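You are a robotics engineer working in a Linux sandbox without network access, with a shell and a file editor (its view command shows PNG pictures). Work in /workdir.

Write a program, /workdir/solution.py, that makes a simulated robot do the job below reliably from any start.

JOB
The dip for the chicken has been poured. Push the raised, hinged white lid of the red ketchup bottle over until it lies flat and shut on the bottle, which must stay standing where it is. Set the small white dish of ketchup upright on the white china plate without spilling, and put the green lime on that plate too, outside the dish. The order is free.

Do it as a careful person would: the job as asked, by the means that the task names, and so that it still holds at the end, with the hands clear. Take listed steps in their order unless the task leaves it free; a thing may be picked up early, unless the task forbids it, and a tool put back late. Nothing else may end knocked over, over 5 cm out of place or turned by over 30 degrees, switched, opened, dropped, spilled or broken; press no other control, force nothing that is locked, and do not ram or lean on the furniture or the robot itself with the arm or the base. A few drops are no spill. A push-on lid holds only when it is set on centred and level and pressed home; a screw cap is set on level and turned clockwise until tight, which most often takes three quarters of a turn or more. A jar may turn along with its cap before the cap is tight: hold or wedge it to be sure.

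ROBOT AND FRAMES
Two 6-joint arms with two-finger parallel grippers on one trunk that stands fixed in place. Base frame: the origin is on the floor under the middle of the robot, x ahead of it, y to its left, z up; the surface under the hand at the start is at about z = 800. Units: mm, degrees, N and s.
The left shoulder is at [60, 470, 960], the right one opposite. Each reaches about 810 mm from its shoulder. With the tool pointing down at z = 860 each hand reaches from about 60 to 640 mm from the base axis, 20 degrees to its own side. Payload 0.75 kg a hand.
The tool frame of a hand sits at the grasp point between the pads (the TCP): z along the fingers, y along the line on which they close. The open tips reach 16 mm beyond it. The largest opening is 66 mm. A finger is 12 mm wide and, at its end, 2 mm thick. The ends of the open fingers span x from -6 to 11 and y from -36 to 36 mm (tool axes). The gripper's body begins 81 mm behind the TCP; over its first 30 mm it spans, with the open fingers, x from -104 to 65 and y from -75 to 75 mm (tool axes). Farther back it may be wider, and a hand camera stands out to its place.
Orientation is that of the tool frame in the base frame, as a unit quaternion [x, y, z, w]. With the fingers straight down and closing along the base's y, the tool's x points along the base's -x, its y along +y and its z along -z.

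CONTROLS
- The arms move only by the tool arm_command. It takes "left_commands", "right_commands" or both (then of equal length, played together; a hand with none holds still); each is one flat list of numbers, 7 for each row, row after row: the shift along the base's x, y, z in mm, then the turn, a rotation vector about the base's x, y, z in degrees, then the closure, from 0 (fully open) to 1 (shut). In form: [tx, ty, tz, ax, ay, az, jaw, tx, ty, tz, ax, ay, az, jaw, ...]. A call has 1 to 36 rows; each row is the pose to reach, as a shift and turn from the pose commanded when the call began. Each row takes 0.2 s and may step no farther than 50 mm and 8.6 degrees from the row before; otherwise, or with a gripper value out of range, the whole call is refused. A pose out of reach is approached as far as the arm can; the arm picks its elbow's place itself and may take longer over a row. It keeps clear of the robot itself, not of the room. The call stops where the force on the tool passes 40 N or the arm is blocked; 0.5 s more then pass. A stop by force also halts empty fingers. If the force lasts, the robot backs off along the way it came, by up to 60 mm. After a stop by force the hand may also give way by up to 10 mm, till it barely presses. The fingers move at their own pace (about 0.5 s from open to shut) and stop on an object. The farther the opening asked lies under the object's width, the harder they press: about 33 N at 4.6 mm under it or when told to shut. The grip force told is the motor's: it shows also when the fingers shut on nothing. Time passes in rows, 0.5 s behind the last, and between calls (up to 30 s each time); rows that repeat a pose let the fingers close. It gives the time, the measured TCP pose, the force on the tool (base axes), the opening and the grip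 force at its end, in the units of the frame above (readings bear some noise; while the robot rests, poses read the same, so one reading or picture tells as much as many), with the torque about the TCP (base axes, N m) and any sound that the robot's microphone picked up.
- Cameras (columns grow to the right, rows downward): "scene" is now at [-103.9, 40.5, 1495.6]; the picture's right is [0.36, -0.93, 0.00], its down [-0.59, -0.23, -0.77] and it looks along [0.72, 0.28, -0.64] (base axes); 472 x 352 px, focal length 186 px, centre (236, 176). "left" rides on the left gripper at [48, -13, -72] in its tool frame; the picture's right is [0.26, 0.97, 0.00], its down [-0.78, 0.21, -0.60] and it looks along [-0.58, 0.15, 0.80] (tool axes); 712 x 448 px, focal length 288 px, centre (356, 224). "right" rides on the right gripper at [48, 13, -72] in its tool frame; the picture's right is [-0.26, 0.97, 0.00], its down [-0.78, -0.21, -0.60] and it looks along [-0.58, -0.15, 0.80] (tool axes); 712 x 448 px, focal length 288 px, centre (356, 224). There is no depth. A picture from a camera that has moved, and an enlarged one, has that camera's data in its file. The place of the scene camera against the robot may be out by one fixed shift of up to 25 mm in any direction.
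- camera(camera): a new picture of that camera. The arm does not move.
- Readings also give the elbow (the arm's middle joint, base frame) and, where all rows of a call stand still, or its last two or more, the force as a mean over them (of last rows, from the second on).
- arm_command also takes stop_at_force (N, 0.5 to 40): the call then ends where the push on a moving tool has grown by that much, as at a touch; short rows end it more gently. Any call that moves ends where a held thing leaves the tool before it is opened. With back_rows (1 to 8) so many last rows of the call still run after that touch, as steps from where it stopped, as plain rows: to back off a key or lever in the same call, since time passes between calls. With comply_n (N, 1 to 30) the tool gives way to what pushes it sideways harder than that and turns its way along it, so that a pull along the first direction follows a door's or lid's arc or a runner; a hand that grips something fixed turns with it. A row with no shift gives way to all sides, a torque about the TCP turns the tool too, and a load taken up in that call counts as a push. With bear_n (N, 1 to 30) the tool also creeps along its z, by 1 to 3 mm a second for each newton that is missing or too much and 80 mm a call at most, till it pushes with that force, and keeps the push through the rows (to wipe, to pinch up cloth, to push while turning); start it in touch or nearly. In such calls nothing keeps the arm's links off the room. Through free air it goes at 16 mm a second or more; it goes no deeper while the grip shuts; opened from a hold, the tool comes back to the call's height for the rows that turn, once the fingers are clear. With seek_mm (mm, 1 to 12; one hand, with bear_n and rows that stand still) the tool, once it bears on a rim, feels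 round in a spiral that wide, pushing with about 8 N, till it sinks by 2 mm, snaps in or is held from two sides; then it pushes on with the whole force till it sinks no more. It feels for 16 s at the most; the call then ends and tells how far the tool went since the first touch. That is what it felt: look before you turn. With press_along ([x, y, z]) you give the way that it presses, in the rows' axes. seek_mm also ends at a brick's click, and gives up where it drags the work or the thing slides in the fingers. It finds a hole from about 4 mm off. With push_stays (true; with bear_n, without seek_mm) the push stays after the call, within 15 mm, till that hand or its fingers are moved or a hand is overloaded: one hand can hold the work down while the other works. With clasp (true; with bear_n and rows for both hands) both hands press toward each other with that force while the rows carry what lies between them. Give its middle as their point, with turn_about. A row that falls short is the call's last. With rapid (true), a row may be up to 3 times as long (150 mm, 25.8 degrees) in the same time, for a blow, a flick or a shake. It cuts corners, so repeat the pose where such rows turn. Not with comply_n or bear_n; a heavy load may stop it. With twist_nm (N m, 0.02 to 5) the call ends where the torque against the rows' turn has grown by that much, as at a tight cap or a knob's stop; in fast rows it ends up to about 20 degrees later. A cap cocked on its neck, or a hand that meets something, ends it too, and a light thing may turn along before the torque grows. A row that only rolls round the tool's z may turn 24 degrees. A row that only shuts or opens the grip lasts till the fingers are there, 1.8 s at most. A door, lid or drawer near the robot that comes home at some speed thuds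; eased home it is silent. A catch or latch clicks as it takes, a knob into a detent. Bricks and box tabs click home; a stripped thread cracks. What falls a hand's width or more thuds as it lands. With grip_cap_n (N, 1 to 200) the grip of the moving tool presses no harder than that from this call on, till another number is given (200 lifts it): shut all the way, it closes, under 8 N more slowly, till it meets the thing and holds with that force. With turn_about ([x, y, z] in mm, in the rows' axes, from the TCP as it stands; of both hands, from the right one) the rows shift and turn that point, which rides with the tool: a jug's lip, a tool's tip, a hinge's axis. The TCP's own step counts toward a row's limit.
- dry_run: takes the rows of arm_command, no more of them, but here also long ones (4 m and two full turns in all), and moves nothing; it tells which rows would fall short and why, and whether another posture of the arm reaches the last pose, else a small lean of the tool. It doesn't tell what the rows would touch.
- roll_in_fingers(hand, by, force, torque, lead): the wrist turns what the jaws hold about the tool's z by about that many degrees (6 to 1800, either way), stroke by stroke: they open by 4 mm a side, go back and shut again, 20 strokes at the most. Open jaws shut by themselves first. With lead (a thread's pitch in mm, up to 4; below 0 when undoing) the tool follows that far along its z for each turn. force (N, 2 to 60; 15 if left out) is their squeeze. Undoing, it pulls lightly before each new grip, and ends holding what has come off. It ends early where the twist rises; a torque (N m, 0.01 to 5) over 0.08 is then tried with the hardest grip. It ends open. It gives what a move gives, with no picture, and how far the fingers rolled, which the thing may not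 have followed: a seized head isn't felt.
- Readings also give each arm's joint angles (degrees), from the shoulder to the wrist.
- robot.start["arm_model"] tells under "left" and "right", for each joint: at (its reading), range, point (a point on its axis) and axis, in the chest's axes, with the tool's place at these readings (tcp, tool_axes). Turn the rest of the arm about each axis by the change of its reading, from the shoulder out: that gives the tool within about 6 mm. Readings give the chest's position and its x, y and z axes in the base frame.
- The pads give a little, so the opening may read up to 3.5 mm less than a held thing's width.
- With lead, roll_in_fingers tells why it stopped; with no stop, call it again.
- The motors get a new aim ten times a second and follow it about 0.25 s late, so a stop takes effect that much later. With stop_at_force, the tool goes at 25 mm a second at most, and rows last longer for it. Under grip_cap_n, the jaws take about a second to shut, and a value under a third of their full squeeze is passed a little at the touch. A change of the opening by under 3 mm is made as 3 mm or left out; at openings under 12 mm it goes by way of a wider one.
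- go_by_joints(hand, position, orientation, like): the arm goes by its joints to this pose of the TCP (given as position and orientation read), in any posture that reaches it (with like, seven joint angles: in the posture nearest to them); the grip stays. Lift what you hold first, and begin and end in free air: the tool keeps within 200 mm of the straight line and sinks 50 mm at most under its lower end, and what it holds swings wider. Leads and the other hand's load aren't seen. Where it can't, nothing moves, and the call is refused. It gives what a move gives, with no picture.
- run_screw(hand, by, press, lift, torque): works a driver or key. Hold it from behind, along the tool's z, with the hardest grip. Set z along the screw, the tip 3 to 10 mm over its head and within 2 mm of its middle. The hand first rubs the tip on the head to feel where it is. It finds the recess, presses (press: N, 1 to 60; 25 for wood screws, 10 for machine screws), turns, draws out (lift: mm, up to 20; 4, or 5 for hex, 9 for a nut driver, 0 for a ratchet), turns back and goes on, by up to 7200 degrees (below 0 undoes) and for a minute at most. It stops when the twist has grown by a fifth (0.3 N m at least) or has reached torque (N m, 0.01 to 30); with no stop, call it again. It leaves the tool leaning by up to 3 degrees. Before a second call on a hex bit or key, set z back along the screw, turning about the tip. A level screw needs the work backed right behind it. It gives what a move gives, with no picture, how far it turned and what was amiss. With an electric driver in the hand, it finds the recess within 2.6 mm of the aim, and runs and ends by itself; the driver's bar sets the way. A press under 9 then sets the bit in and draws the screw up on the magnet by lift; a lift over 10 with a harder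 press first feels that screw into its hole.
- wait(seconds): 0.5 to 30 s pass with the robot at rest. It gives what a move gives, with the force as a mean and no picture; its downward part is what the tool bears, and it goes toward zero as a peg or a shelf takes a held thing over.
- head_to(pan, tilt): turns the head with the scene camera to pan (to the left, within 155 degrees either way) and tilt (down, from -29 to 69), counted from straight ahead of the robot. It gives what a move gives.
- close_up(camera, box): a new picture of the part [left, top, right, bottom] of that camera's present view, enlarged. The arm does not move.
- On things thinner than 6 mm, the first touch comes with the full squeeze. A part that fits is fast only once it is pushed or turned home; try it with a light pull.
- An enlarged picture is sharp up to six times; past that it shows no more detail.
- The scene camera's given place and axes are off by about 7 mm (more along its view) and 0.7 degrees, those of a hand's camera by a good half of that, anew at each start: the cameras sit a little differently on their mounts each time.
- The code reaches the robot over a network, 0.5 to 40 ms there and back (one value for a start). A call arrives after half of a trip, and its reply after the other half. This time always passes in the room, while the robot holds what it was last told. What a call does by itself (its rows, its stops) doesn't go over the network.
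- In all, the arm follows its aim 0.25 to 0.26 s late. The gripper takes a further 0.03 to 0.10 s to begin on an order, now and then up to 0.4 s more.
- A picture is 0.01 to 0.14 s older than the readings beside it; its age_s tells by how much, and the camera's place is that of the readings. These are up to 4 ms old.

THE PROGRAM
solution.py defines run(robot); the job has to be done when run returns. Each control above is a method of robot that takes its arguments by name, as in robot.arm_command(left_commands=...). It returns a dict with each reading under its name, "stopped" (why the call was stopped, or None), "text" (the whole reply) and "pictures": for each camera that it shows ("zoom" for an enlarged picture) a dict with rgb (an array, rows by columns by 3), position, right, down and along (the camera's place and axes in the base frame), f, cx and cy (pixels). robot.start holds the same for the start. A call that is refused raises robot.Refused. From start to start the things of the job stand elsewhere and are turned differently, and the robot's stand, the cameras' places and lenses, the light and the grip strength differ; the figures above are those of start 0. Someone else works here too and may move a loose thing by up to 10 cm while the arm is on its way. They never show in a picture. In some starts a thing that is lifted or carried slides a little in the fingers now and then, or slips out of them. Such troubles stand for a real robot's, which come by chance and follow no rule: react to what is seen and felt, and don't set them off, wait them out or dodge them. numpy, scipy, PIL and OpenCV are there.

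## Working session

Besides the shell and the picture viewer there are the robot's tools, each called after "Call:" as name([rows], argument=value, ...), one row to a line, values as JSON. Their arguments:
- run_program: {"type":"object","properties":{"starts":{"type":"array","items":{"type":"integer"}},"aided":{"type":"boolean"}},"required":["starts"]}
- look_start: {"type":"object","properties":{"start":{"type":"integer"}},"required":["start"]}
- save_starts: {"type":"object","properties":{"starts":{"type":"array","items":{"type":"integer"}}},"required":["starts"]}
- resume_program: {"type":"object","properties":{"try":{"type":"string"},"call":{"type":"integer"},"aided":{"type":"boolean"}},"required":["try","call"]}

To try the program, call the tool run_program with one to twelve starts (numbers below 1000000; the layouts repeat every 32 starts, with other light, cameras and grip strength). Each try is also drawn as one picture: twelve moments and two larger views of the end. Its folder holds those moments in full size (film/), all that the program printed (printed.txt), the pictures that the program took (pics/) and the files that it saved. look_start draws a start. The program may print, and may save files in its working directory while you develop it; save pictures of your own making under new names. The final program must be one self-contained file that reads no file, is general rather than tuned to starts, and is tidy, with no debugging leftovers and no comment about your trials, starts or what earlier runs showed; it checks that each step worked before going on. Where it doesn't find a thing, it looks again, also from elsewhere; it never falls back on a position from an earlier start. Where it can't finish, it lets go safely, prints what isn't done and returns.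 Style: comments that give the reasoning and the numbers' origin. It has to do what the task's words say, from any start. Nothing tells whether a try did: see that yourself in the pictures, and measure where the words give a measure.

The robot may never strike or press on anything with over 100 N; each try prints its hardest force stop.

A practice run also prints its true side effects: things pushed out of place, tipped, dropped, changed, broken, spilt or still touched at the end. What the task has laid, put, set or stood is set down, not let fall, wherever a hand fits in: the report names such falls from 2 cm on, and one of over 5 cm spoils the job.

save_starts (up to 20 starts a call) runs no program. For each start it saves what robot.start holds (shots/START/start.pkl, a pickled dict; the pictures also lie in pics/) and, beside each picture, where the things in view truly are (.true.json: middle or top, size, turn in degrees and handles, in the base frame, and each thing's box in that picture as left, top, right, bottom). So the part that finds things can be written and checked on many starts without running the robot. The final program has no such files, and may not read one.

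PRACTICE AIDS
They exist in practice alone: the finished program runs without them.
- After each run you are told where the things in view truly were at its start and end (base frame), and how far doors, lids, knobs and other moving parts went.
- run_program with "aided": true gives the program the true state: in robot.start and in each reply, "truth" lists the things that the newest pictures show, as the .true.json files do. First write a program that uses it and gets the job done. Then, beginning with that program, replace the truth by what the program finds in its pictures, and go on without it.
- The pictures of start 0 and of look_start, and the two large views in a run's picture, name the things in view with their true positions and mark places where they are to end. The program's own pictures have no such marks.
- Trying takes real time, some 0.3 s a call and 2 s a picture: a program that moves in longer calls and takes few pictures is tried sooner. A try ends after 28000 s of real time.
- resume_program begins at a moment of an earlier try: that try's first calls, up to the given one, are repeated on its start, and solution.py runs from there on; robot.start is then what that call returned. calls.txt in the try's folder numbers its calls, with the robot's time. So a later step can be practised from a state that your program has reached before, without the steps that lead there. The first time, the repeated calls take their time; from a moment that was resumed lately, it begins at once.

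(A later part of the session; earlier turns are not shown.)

View /tmp/m.png

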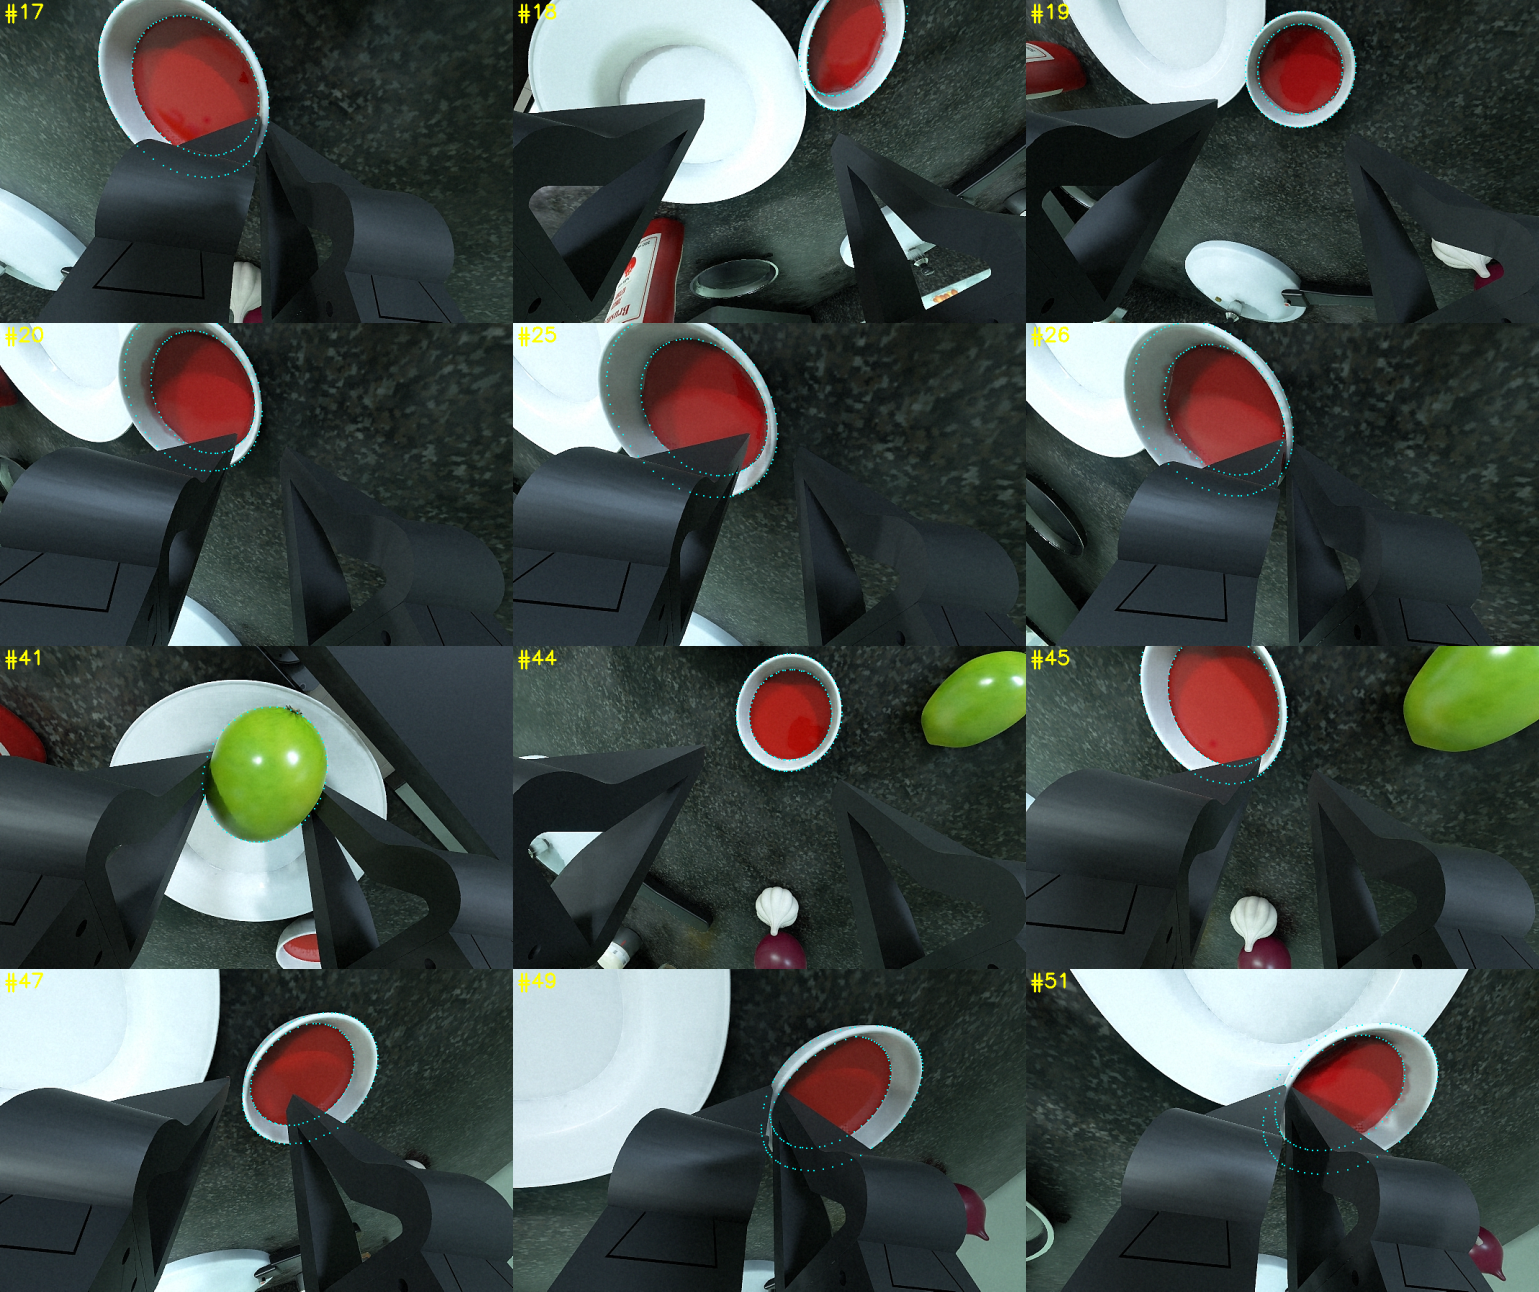

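```bash
cd /workdir; for d in runs/01[789]_*; do echo -n "${d#runs/}: "; grep -h "carry height" $d/log.txt | awk '{printf "%s ",$3}'; echo -n "| looks dish $(grep -c 'see dish' $d/log.txt) lime $(grep -c 'see lime' $d/log.txt) cap $(grep -c 'see cap' $d/log.txt) plate $(grep -c 'see plate' $d/log.txt) | "; grep -h "in hand" $d/log.txt | sed 's/ up.*//; s/ in hand//; s/  */ /g' | sed -n '1p;3p;5p;7p' | tr '\n' ' '; echo; done; grep -A12 "press 2" runs/019_start50/log.txt | grep press;  grep -B3 -A16 "press 2" runs/019_start48/log.txt | grep -v TRUE | cut -c1-160
```

```text
017_start19: 64.0 64.0 | looks dish 10 lime 7 cap 6 plate 10 | dish [-0.5 30.2 44.2] dish [-1.3 28.8 40.9] lime [-0.7 0.2 30. ] lime [-0.2 -0.2 30.1] 
017_start27: 64.0 36.0 | looks dish 9 lime 7 cap 7 plate 10 | dish [ 1.5 30.7 45.4] dish [ 1.7 31.5 46.5] lime [-0.6 -0.4 29. ] lime [-0.7 -0.4 29.3] 
017_start3: 36.0 36.0 | looks dish 10 lime 7 cap 6 plate 10 | dish [-2.2 28.1 55.7] dish [-1.5 27.5 54. ] lime [ 1.5 0.7 30.6] lime [ 1. 1.8 32.2] 
017_start4: 64.0 36.0 | looks dish 9 lime 7 cap 7 plate 10 | dish [ -0.9 -31.3 45.5] dish [ -1.3 -30.6 46. ] lime [-0.1 -1.6 30.5] lime [-1.5 -0.3 31.8] 
017_start5: 36.0 36.0 | looks dish 9 lime 7 cap 6 plate 10 | dish [ -1.4 -31.1 46.1] dish [ -1.6 -30.8 46.3] lime [-0.5 -0.3 29.7] lime [-1.4 1.3 31.2] 
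017_start8: 64.0 64.0 | looks dish 9 lime 7 cap 17 plate 10 | dish [ 0.1 -31. 46.3] dish [ 0.6 -30. 45.3] lime [-2.8 0.5 30.7] lime [-3.3 0.9 31.1] 
018_start32: 36.0 36.0 | looks dish 9 lime 7 cap 6 plate 10 | dish [ -0.6 -29.6 45.1] dish [ -0.8 -29.5 45.2] lime [ 2.1 0.3 31.2] lime [ 1.4 1.9 33.8] 
018_start36: 64.0 36.0 | looks dish 9 lime 7 cap 6 plate 10 | dish [ -1.7 -30.4 44.2] dish [ -1.6 -30.3 44.6] lime [-1.3 -1.1 30.7] lime [-2.5 -0.5 32. ] 
018_start38: 36.0 36.0 | looks dish 9 lime 7 cap 7 plate 10 | dish [-1.4 29.4 43. ] dish [-1.2 29.9 43.7] lime [-0.6 -2. 30.9] lime [-0.9 -2.1 30.9] 
018_start39: 64.0 64.0 | looks dish 9 lime 7 cap 8 plate 10 | dish [ -2. -32.1 45.8] dish [ -1.2 -31.9 45.3] lime [-0.9 -0.6 30.8] lime [-1.2 -0.4 31.1] 
018_start40: 64.0 64.0 | looks dish 9 lime 7 cap 6 plate 10 | dish [ 0.3 -31.2 46.1] dish [ 0.3 -30.7 46. ] lime [-0.8 -0.5 30.4] lime [-0.9 -0.1 31. ] 
018_start59: 64.0 36.0 | looks dish 9 lime 7 cap 6 plate 10 | dish [ 1.6 30.3 44.3] dish [ 2.2 29.7 44.2] lime [-1.1 0.4 31.5] lime [-1.8 0.3 32.2] 
019_start39: 64.0 64.0 | looks dish 9 lime 7 cap 7 plate 10 | dish [ -1.9 -31.9 45.8] dish [ -2.1 -32.2 46.9] lime [-2.3 -1. 29. ] lime [-2.1 -0.5 29.7] 
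019_start41: 36.0 36.0 64.0 36.0 36.0 36.0 36.0 36.0 64.0 36.0 36.0 64.0 36.0 64.0 64.0 36.0 64.0 64.0 | looks dish 28 lime 36 cap 6 plate 23 | dish [ -0.2 -31.3 47.3] lime [ 5.1 0.1 25.9] lime [ 4.3 0.1 25.3] lime [ 4.8 1.7 26.7] 
019_start43: 36.0 36.0 | looks dish 9 lime 7 cap 7 plate 10 | dish [ 1.7 -32.2 44.9] dish [ 1.7 -31.5 44.2] lime [ 0.5 -1.8 28.6] lime [ 0. -1.4 28.9] 
019_start46: 64.0 36.0 | looks dish 9 lime 7 cap 6 plate 10 | dish [ 0.2 -30.4 43.6] dish [ 0.3 -30.1 43.1] lime [-2.6 0.7 30.6] lime [-2.5 0.8 30.9] 
019_start47: 64.0 36.0 | looks dish 9 lime 7 cap 6 plate 10 | dish [ 1. 30.7 44.3] dish [ 1.4 30.4 44. ] lime [-0.9 -1.6 31.5] lime [-0.8 -1.4 31. ] 
019_start48: 36.0 36.0 | looks dish 9 lime 7 cap 7 plate 11 | dish [ 1. 31.4 45.9] dish [ 2.2 31.2 49.1] lime [ 0.7 0.9 29.6] lime [ 0.6 0. 29.9] 
019_start49: 64.0 36.0 | looks dish 9 lime 7 cap 6 plate 10 | dish [ -0. -31. 47.8] dish [ 0.4 -29.4 45.1] lime [-0.1 -0.7 29.6] lime [ 0.4 0.2 30.2] 
019_start50: 64.0 36.0 | looks dish 9 lime 7 cap 6 plate 10 | dish [ -0.1 -32.1 44.1] dish [ -0. -31.1 47.5] lime [-1.8 -1.2 29.9] lime [-2.4 -2. 30.2] 
press 2 [ 435.5  -55.9 1026.7] [ 2.8 -3.4  1.4] 
press 4 [ 434.2  -54.8 1026.8] [-4.2  6.1  1. ] 
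press 6 [ 433.1  -55.4 1026.5] [ 10.1 -16.3  15.8] 
press 8 [ 432.1  -55.1 1026.3] [ 2.3 -5.6 12.5] 
press 10 [ 432.4  -54.4 1026.6] [  8.9 -14.   19.9] 
press 13 [ 431.1  -54.2 1026. ] [ 4.9 -6.8 22.4] 
  t=65.6 to [ 338.1 -107.3 1037.6] err [-0.4  0.7  4.5] [-0.5  0.   0.4] F [ 11.  -23.4   6. ] w 0.0 q [64 33 54  2 54  0] [ 1 -1  1 -1 -1  1]
see cap #14 [ 352.1 -106.5  799.5   -1.8    2.2  366.7   10.3] 60 76 searched 
  t=69.0 to [ 336.2 -101.3 1019.6] err [-0.5 -0.9 10.5] [-1.  -0.9 -0.2] F [ 10.4 -20.4   9. ] w 0.0 q [64 31 60  2 49 -1] [ 0 -1  1  0 -1 -1]
press 2 [ 335.2 -101.9 1029.8] [ 4.4 -9.   4.6] 
press 4 [ 334.2 -101.5 1029.7] [ 4.3 -6.1  7. ] 
press 6 [ 333.6 -101.1 1029.6] [  6.2 -12.8  12.7] 
press 8 [ 332.1  -99.9 1029.5] [ 2.9 -6.6 13.5] 
press 10 [ 330.9  -99.3 1029.5] [  3.  -10.5  18.8] 
press 13 [ 330.4  -98.5 1029.3] [  7.8 -20.2  28.7] 
   !! ['heard: click'] None
press 16 [ 328.6  -97.9 1027. ] [-2.6  1.  21.2] heard: click
choose press the lid 0 2.72
  t=79.8 to [ 336.5 -102.1 1038.9] err [-0.3  1.   5.7] [-0.3 -0.3  0.2] F [  9.1 -20.3   7.6] w 0.0 q [64 34 51  2 59  0] [-1 -1  1  0 -1  1]
```

```bash
cd /workdir; cat dev/mk.sh; wc -l dev/p*.py; cat dev/p1.py
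```

```text
#!/bin/bash
cd /workdir/dev; cat p1.py p2.py p3.py > ../solution.py; python -c "import ast;ast.parse(open('/workdir/solution.py').read())"
  282 dev/p1.py
  214 dev/p2.py
  671 dev/p3.py
  552 dev/p3_old.py
    9 dev/pics.py
   27 dev/plan1.py
 1755 total
"""Shut the ketchup bottle's lid, then set the dip dish and the lime on the plate.

The left arm does all of it.  The head camera tells roughly where things are.
The arm's readings are some millimetres and degrees off, so every approach is
measured again with the hand camera, against the fingertips that it also sees.
Units are mm, degrees and N; a thing's place is the middle of its underside.
"""
from collections import namedtuple
from itertools import product

import cv2
import numpy as np
from scipy import ndimage
from scipy.optimize import least_squares
from scipy.spatial.transform import Rotation
import pickle, time  # dev
LOG = open("log.txt", "w"); PICS = []; DATA = []; LAST = {}; SEEN = []  # dev
np.set_printoptions(precision=1, suppress=True, linewidth=200)  # dev
def log(*a): print(*a, file=LOG, flush=True)  # dev
def truth(r):  # dev
    out = [f"{t['name'][-6:]} {[round(v) for v in t['centre']]} " + (f"ang {t['now']}" if "now" in t else f"y{t['yaw']:.0f} t{t['tilt']}") for t in r.get("truth", []) if t["name"].startswith(("tomato", "dip", "serving", "lime"))]  # dev
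    new = [o for o in sorted(out) if o not in SEEN[-12:]]; SEEN.extend(new)  # dev
    if new: log("      TRUE", " | ".join(new))  # dev

UP = np.array([0.0, 0.0, 1.0])
COUNTER = 800.0


class Setback(Exception):
    """A step did not work; it may after a fresh look."""


# ---------------------------------------------------------------- geometry

def turn(axis, degrees):
    return Rotation.from_rotvec(np.asarray(axis, float) * degrees, degrees=True).as_matrix()


def rotvec(matrix):
    return Rotation.from_matrix(matrix).as_rotvec(degrees=True)


def heading(degrees):
    return np.array([np.cos(np.radians(degrees)), np.sin(np.radians(degrees)), 0.0])


def bearing(vector):
    return np.degrees(np.arctan2(vector[1], vector[0]))


def flat(vector):
    """Length on the counter's plane."""
    return np.linalg.norm(np.asarray(vector)[..., :2], axis=-1)


def uprighting(up):
    """The turn that brings a slightly tilted axis upright."""
    return turn(np.cross(up, UP), np.degrees(1))


def lean(towards, tilt=0.0):
    """Fingers down, swung by tilt to the heading given, closing across it.

    The hand camera is then on the side that the fingers point away from.
    """
    return turn(UP, towards) @ turn([0, 1, 0], 180.0 - tilt)


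def circle(radius, height, count=120):
    a = np.linspace(0, 2 * np.pi, count, endpoint=False)
    return np.column_stack([radius * np.cos(a), radius * np.sin(a), np.full(count, height)])


def turned(profile, count=120):
    """Points on a round body with this (radius, height) profile."""
    return np.concatenate([circle(r, h, count) for r, h in profile])


# --------------------------------------------------------------- the things
# All sizes are measured from the hand camera's pictures.

PLATE = turned([(95, 24), (95, 22.5)], 180)
PLATE_FLOOR = 6.0                 # height of the flat middle, 54 mm in radius
DISH = turned([(42.5, 29.3), (41.7, 30), (40.3, 22), (36.5, 14), (30, 6)])
DISH_MOUTH = circle(39.7, 29.7)
KETCHUP = circle(35.0, 17.0)
WALL_SLOPE = 14.0                 # the dish's wall flares by this near the rim
PINCH = (36.3, 20.0)              # radius and height of the fingertips on it
LIME_HEIGHT = 46.0
LIME = turned([(np.cos(a), np.sin(a)) for a in np.radians(np.arange(-84, 85, 7))], 60)
LIME = LIME * [28.2, 24.0, 23.5]  # about its middle, the long axis along x
CAP = turned([(21, 180.7), (21, 195.5)])
LID_TOP = 207.7
LID = turned([(21, 196.7), (21, LID_TOP - 1.5), (19.5, LID_TOP)])
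HINGE = np.array([20.0, 0.0, 197.0])


CAMERA = np.array([48.0, -13.0, -72.0])     # the left hand's camera, in the tool's axes


def finger(side, width):
    """Corners of a wedge round one finger, in the tool's axes."""
    return np.array([[x, side * (width / 2 + y), z]
                     for z, half, thick in ((16, 5, 1.5), (-45, 17, 30))
                     for x in (-half, half) for y in (0, thick)])


def hand_points(width):
    """Points all over the fingers, the gripper's body and the wrist."""
    wedges = [finger(side, width) for side in (-1, 1)]
    fingers = [w[:4] + s * (w[4:] - w[:4]) for w in wedges for s in np.linspace(0, 1.5, 7)]
    body = [[x, y, z] for x in np.linspace(-104, 75, 8) for y in np.linspace(-75, 75, 7)
            for z in (-81, -120)]
    return np.concatenate(fingers + [body, turned([(60, -160), (60, -200)], 12)])


# ------------------------------------------------------------------ the arm

UPPER, FORE, WRIST, BEND = 305.9, 300.0, 199.8, 11.25   # from robot.start["arm_model"]
# The joints' ranges less a margin; the wrist stays bent, as it is singular when straight.
LOWEST = np.array([-165, -95, 22, -120, 11, -168])
HIGHEST = np.array([165, 64, 172, 120, 120, 168])
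STILL = np.array([0.08, 0.08, 0.12, 0.4, 0.25, 0.4])    # joint errors worth about 1 mm
STIFFNESS = np.array([150, 140, 215, 10, 37, 10.0])     # N m per radian, measured


def slack(q):
    """How far each joint sags, and how far friction holds it back, in degrees.

    Both grow with the weight that the joint bears; the factors are fitted to
    the difference between commanded and read joint angles.
    """
    upper, fore, tool = np.sin(np.radians([q[1] + BEND, q[1] + q[2], q[1] + q[2] + q[4]]))
    sag = [0, 1.1 * upper + 0.72 * fore + 0.31 * tool, 0.33 * fore + 0.08 * tool, 0, 0.2 * tool, 0]
    drag = [0.19, max(0.42 * upper + 0.88 * fore, 0.4), 0.48, 0.15, 0.2, 0.25]
    return np.array(sag), np.array(drag)


class Arm:
    """One arm, driven so that it comes to rest where it is sent.

    Commands are planned by joints, where sag and friction can be added in
    advance, and what is left over is learnt from each move.
    """

    def __init__(self, robot, name):
        self.robot, self.name = robot, name
        self.side = 1 if name == "left" else -1
        self.shoulder = np.array([60.0, 470.0 * self.side, 960.0])
        self.level = np.eye(3)      # turns the tool's orientation as read into the true one
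        self.sag, self.drag = np.zeros(6), np.zeros(6)
        self.opening = 66.0
        self.heard = ""
        self.read(robot.start)
        self.anchor()

    def read(self, reply):
        self.p = np.array(reply[self.name + "_position"], float)
        self.read_axes = Rotation.from_quat(reply[self.name + "_orientation"]).as_matrix()
        self.q = np.array(reply[self.name + "_joint angles"], float)[[0, 1, 3, 4, 5, 6]]
        self.width = reply[self.name + "_width"]
        self.reply = reply  # dev

    @property
    def axes(self):
        return self.level @ self.read_axes

    def towards(self, point):
        return bearing(point - self.shoulder)

    def pose_of(self, q):
        swing = turn(UP, -self.side * q[0])
        fore = swing @ turn([0, 1, 0], q[1] + q[2])
        hand = Rotation.from_euler("ZYZ", q[3:] * [-self.side, 1, -self.side], degrees=True)
        axes = fore @ hand.as_matrix()
        upper = swing @ turn([0, 1, 0], q[1] + BEND)
        return self.shoulder + UPPER * upper[:, 2] + FORE * fore[:, 2] + WRIST * axes[:, 2], axes

    def joints_for(self, p, axes, leeway=0.0):
        """Joint angles for a pose, or None where they are out of range by more than leeway."""
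        axes = self.level.T @ axes
        wrist = p - WRIST * axes[:, 2] - self.shoulder
        cosine = (wrist @ wrist - UPPER ** 2 - FORE ** 2) / (2 * UPPER * FORE)
        if abs(cosine) > 1:
            return None
        elbow = np.arccos(cosine)
        rise = np.arctan2(flat(wrist), wrist[2]) - np.arctan2(FORE * np.sin(elbow), UPPER + FORE * cosine)
        fore = turn(UP, bearing(wrist)) @ turn([0, 1, 0], np.degrees(rise + elbow))
        hand = Rotation.from_matrix(fore.T @ axes).as_euler("ZYZ", degrees=True)
        q = np.r_[-self.side * bearing(wrist), np.degrees(rise) - BEND, np.degrees(elbow) + BEND,
                  hand * [-self.side, 1, -self.side]]
        return q if (q > LOWEST - leeway).all() and (q < HIGHEST + leeway).all() else None

    def anchor(self, rise=3.0):
        """Make the commanded pose known: rows count from it, and no reading tells it."""
        self.aim = self.q - slack(self.q)[0] - self.sag
        p, axes = self.pose_of(self.aim)
        p = p + rise * UP
        self.read(self.robot.go_by_joints(
            hand=self.name, position=p.tolist(),
            orientation=Rotation.from_matrix(axes).as_quat().tolist()))
        for _ in range(4):
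            here, turned_to = self.pose_of(self.aim)
            miss = np.r_[p - here, rotvec(axes @ turned_to.T)]
            self.aim += np.linalg.lstsq(self.jacobian(self.aim), miss, rcond=None)[0]

    def jacobian(self, q):
        """The tool's shift (mm) and turn (degrees) for a degree of each joint."""
        p, axes = self.pose_of(q)
        moved = [self.pose_of(q + 0.01 * step) for step in np.eye(6)]
        return np.array([np.r_[m - p, rotvec(a @ axes.T)] for m, a in moved]).T / 0.01

    def send(self, aims, **options):
        """Command these joint angles in turn, in rows within the step limits."""
        rows, last = [], self.aim
        for aim in aims:
            (p, axes), (to, to_axes) = self.pose_of(last), self.pose_of(aim)
            count = 1 + int(max(np.linalg.norm(to - p) / 42, np.linalg.norm(rotvec(to_axes @ axes.T)) / 7.5))
            rows += list(np.linspace(last, aim, count + 1)[1:])
            last = aim
        for first in range(0, len(rows), 36):
            part = rows[first:first + 36]
            p, axes = self.pose_of(self.aim)
            commands = [[*(to - p), *rotvec(to_axes @ axes.T), 1 - self.opening / 66]
                        for to, to_axes in map(self.pose_of, part)]
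            reply = self.robot.arm_command(
                **{self.name + "_commands": np.ravel(commands).tolist()}, **options)
            self.read(reply)
            self.aim = part[-1]
            self.heard += " ".join(line for line in reply["text"].split("\n") if "heard" in line)
            extra = [l for l in reply["text"].split("\n") if not l.startswith(("left_", "right_", "chest", "head", "clock", "left joints", "right joints", "stops so"))]  # dev
            if extra: log("   !!", extra, reply["stopped"])  # dev
            if reply["stopped"] or "out of reach" in reply["text"]:
                self.anchor(12.0)
                raise Setback("the arm was stopped: %s" % (reply["stopped"] or "out of reach"))

    def grip(self, opening, rows=3, **options):
        self.opening = opening
        self.send([self.aim] * rows, **options)
        log("grip", opening, "->", self.width, self.reply[self.name + "_grasp_force"]); truth(self.reply)  # dev

    def between(self, poses, step, start=None):
        """Poses along straight legs through those given, a step or 5 degrees apart."""
        p, axes = start or (self.p, self.axes)
        way = []
        for to, to_axes in poses:
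            twist = rotvec(to_axes @ axes.T)
            count = 1 + int(max(np.linalg.norm(to - p) / step, np.linalg.norm(twist) / 5))
            way += [(p + s * (to - p), turn(twist, s) @ axes) for s in np.linspace(0, 1, count + 1)[1:]]
            p, axes = to, to_axes
        return way

    def move(self, *poses, step=22.0, free=True):
        """Go through the poses, a step in each row; free says that nothing is touched."""
        goals = [self.joints_for(*pose, leeway=4.0) for pose in self.between(poses, step)]
        if any(goal is None for goal in goals):
            raise Setback("a pose is out of reach")
        q, aim, way, aims = self.q, self.aim, np.zeros(6), []
        q0 = self.q  # dev
        for goal in goals:
            # A joint is turned round only where that is worth a millimetre.
            moving = (abs(goal - q) > STILL) | (np.sign(goal - q) == way)
            way = np.where(moving, np.sign(goal - q), way)
            q = np.where(moving, goal, q)
            sag, drag = slack(goal)
            aim = np.where(moving, goal - sag - self.sag + way * drag * (1 + self.drag), aim)
            aims.append(aim)
        self.send(aims + [aim])
        if free:
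            miss = (self.q - q) * abs(way)
            self.sag += 0.45 * miss
            self.drag = np.clip(self.drag - 0.2 * way * miss / drag, -0.4, 0.5)
        DATA.append((self.q, self.q - self.aim, way, self.q - q0, free))  # dev
        log(f"  t={self.reply['clock']} to", poses[-1][0], "err", self.p - poses[-1][0], rotvec(self.axes @ poses[-1][1].T), "F", np.array(self.reply[self.name + "_ft_force"]), "w", self.width, "q", self.q.round().astype(int), way.astype(int))  # dev

    def press(self, rest, force):
        """Aim off the resting command by just what the joints yield under a downward force."""
        lever = np.degrees(self.jacobian(self.q)[2]) / 1000     # metres for a radian
        aim = rest - np.degrees(force * lever / STIFFNESS)
        self.send([(self.aim + aim) / 2, aim, aim])
        log("press", force, self.p, np.array(self.reply[self.name + "_ft_force"]), self.heard); truth(self.reply)  # dev
```

```bash
cd /workdir; cat dev/p2.py
```

```text
# ------------------------------------------------------------------- seeing

class View:
    """A picture, the pinhole camera that took it, and the colours in it."""

    def __init__(self, picture):
        self.origin = np.array(picture["position"], float)
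        axes = np.column_stack([picture["right"], picture["down"], picture["along"]])
        self.axes = Rotation.from_matrix(axes).as_matrix()
        self.f = float(picture["f"])
        self.centre = np.array([picture["cx"], picture["cy"]], float) - 0.5
        rgb = cv2.GaussianBlur(picture["rgb"].astype(np.float32), (0, 0), 0.7)
        r, g, b = np.moveaxis(rgb, 2, 0)
        low, self.bright = rgb.min(2), rgb.max(2)
        self.free = np.ones(r.shape, np.float32)    # 0 where the hand is in the way
        # Ratios, so that the light's strength matters little.  The onion is bluer
        # than ketchup, and the pale green of walls and steel is far bluer than the lime.
        self.colour = {
            "white": np.clip((low - 50) / 90, 0, 1) * (low > 0.55 * self.bright),
            "red": (r > 50) & (g < 0.45 * r) & (b < g + 0.12 * r),
            "green": (g > 45) & (b < 0.55 * g) & (r < 1.02 * g) & (r > 0.3 * g),
        }
        # Each of these falls off at the edge of a thing of that colour.
        self.shade = {"white": low, "pale": 60 * np.log(low + 20), "red": r - g, "green": g - b}

    def pixel(self, points):
        d = (np.asarray(points) - self.origin) @ self.axes
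        return self.centre + self.f * d[..., :2] / np.maximum(d[..., 2:], 1.0)

    def sample(self, image, pixels):
        uv = np.clip(pixels, -9, 9999).astype(np.float32)
        return cv2.remap(image.astype(np.float32), uv[..., 0], uv[..., 1], cv2.INTER_LINEAR)

    def hide(self, points):
        hull = cv2.convexHull(self.pixel(points).astype(np.int32))
        cv2.fillConvexPoly(self.free, hull, 0)
        cv2.polylines(self.free, [hull], True, 0, 9)

    def box(self, points):
        """The box round these points, for a close-up."""
        pixels = np.clip(self.pixel(points), 0, self.free.shape[::-1])
        return np.r_[pixels.min(0), pixels.max(0)].astype(int).tolist()


# What each thing looks like from above, as rings round its axis: the colour,
# the ring's height and radii, and the colour's share there that scores 0 and 1.
# The plate's dark outer ring rules out the larger cooker lid, and the want of
# red round the dish rules out the bottle's label.
LOOKS = {
    "plate": [("white", 20, 62, 85, 0, 1), ("white", 24, 105, 120, 0.9, 0)],
    "dish": [("red", 18, 0, 24, 0.2, 1), ("white", 28, 35, 43, 0.05, 0.4), ("red", 18, 48, 75, 0.15, 0)],
    "lime": [("green", 23, 0, 18, 0, 1), ("green", 23, 38, 50, 0.7, 0)],
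    "bottle": [("red", 115, 0, 21, 0, 1), ("red", 143, 0, 9, 0, 1), ("white", 180, 0, 14, 0, 1)],
    "cap": [("red", 150, 0, 9, 0, 1), ("white", 190, 0, 18, 0, 1)],
}
CELL = 3.0


def grid(middle, span):
    steps = np.arange(-span, span + 0.1, CELL)
    x, y = np.meshgrid(middle[0] + steps, middle[1] + steps, indexing="ij")
    return np.dstack([x, y, np.full(x.shape, middle[2])])


def spot(view, thing, near, span):
    """The place within span of near that looks most like the thing, and its score (0 to 1)."""
    places = grid(near, span + 120)
    score = 1.0 * (flat(places - near) <= span)
    for colour, height, inner, outer, bad, good in LOOKS[thing]:
        pixels = view.pixel(places + height * UP)
        free = view.sample(view.free, pixels)
        radius = flat(grid([0, 0, 0], outer // CELL * CELL))
        ring = ((radius >= inner) & (radius <= outer)).astype(np.float32)
        ring /= ring.sum()
        hits = cv2.filter2D(free * view.sample(view.colour[colour], pixels), -1, ring)
        share = hits / np.maximum(cv2.filter2D(free, -1, ring), 0.35)
        score *= np.clip((share - bad) / (good - bad), 0, 1)
    score = cv2.GaussianBlur(score, (0, 0), 1.5)
    best = np.unravel_index(score.argmax(), score.shape)
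    return places[best], score[best]


AROUND = circle(1, 0, 72)[:, :2]


def support(view, points):
    """How far the points reach in each direction of the picture."""
    return view.pixel(points) @ AROUND.T


def within(view, points, body):
    return (support(view, points) < support(view, body).max(0)).all(1)


def edges(view, shade, pixels, reach):
    """For outline pixels, how far outward the sharpest fall in shade lies, and its size."""
    t = np.arange(-reach - 1, reach + 1.01, 0.5)
    line = pixels[:, None] + AROUND[:, None] * t[:, None]
    side = (AROUND[:, ::-1] * [1, -1])[:, None]
    value = sum(view.sample(view.shade[shade], line + k * side) for k in (-1, 0, 1)) / 3
    free = view.sample(view.free, line) > 0.99
    fall = (value[:, :-4] - value[:, 4:]) * (free[:, :-4] & free[:, 4:])
    k = np.clip(fall.argmax(1), 1, fall.shape[1] - 2)
    a, b, c = (fall[np.arange(len(k)), k + j] for j in (-1, 0, 1))
    return t[k + 2] + np.clip(0.25 * (a - c) / np.minimum(a - 2 * b + c, -1e-6), -0.5, 0.5), b


Fit = namedtuple("Fit", "x on_edges in_view")


def fit(view, model, start, spread, capture=10.0, tolerance=1.0):
    """Fit a model's outlines to the picture's edges, from coarse to fine.

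    model(x) lists convex parts as (shade, points, test of which points show).
    x is held near start by spread, and edges are sought up to capture (mm) away.
    Gives x, the number of outline points that lie within tolerance (pixels) of
    an edge, and the number that were in view.
    """
    x = np.array(start, float)
    distance = np.linalg.norm(model(x)[0][1].mean(0) - view.origin)
    for reach in np.geomspace(capture * view.f / distance, 2.5, 6):
        picks, normals, wanted, in_view = [], [], [], 0
        for shade, points, shows in model(x):
            index = support(view, points).argmax(0)
            pixels = view.pixel(points[index])
            usable = (view.sample(view.free, pixels[None])[0] > 0.99) & shows(points[index])
            offset, strength = edges(view, shade, pixels, reach)
            good = usable & (strength > 12)     # well over the cameras' grain
            picks.append(index[good])
            normals.append(AROUND[good])
            wanted.append(((pixels * AROUND).sum(1) + offset)[good])
            in_view += usable.sum()
        normals, wanted = np.concatenate(normals), np.concatenate(wanted)

        def misses(x):
            points = np.concatenate([part[1][index] for part, index in zip(model(x), picks)])
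            return (view.pixel(points) * normals).sum(1) - wanted

        def cost(x):    # Cauchy's loss, so that foreign edges pull little
            miss, scale = misses(x), tolerance * reach / 5
            return np.r_[np.sign(miss) * scale * np.sqrt(np.log1p((miss / scale) ** 2)),
                         (x - start) / spread]

        x = least_squares(cost, x, max_nfev=12, xtol=1e-4, ftol=1e-4).x
    return Fit(x, (abs(misses(x)) < tolerance).sum(), in_view)


def all_show(points):
    return np.ones(len(points), bool)


def tipped(x):
    return turn([x[3], x[4], 0], 1)


def plate_model(view):
    """x: place, tilt about x and y."""
    return lambda x: [("white", x[:3] + PLATE @ tipped(x).T, all_show)]


def dish_model(view):
    """x: place, tilt about x and y.  The near wall hides some of the ketchup's edge."""
    def model(x):
        body, ketchup, mouth = (x[:3] + part @ tipped(x).T for part in (DISH, KETCHUP, DISH_MOUTH))
        return [("white", body, all_show),
                ("red", ketchup, lambda points: within(view, points, mouth)),
                ("red", mouth, lambda points: within(view, points, ketchup))]
    return model


def lime_model(view):
    """x: place, heading of the long axis."""
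    return lambda x: [("green", x[:3] + LIME_HEIGHT / 2 * UP + LIME @ turn(UP, x[3]).T, all_show)]


def cap_model(view):
    """x: the bottle's place, the cap's tilt about x and y, the hinge's heading, the lid's angle."""
    def model(x):
        lid = HINGE + (LID - HINGE) @ turn([0, 1, 0], np.clip(x[6], -4, 150)).T
        pivot, axes = HINGE[2] * UP, tipped(x) @ turn(UP, x[5])
        cap, lid = (x[:3] + pivot + (part - pivot) @ axes.T for part in (CAP, lid))
        return [("pale", cap, lambda points: ~within(view, points, lid)),
                ("pale", lid, lambda points: ~within(view, points, cap))]
    return model


def mount_shift(view, p, axes, width):
    """Where the hand camera really sits, as a shift in the tool's axes, or None.

    view shows both fingertips dark against the plate.  Each is compared with
    its two inner corners, in the directions in which those stand out farthest.
    """
    dark = view.bright < 0.45 * np.percentile(view.bright, 70)      # shadows are lighter
    labels, count = ndimage.label(dark)
    if count < 2:
        return None
    largest = 1 + np.argsort(np.bincount(labels.ravel())[1:])[-2:]
    blobs = sorted((np.argwhere(labels == k)[:, ::-1] for k in largest), key=lambda b: b[:, 0].mean())
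    fans = [np.array([heading(a)[:2] for a in fan])
            for fan in ((-60, -40, -20, 0, 10), (-100, -120, -140, -155, -168))]
    # Blur rounds a corner off by about 0.7 pixels.
    seen = np.ravel([(blob @ fan.T).max(0) + 0.7 for blob, fan in zip(blobs, fans)])

    def misses(shift):
        corners = [p + (finger(side, width)[[0, 2]] - shift) @ axes.T for side in (-1, 1)]
        return np.ravel([(view.pixel(c) @ fan.T).max(0) for c, fan in zip(corners, fans)]) - seen

    result = least_squares(misses, np.zeros(3))
    log("mount", result.x, result.fun * 100 / view.f)  # dev
    # The tips are about 100 mm from the camera; a good fit is within half a millimetre there.
    good = abs(result.fun).max() * 100 / view.f < 0.6 and np.linalg.norm(result.x) < 16
    return result.x if good else None
```

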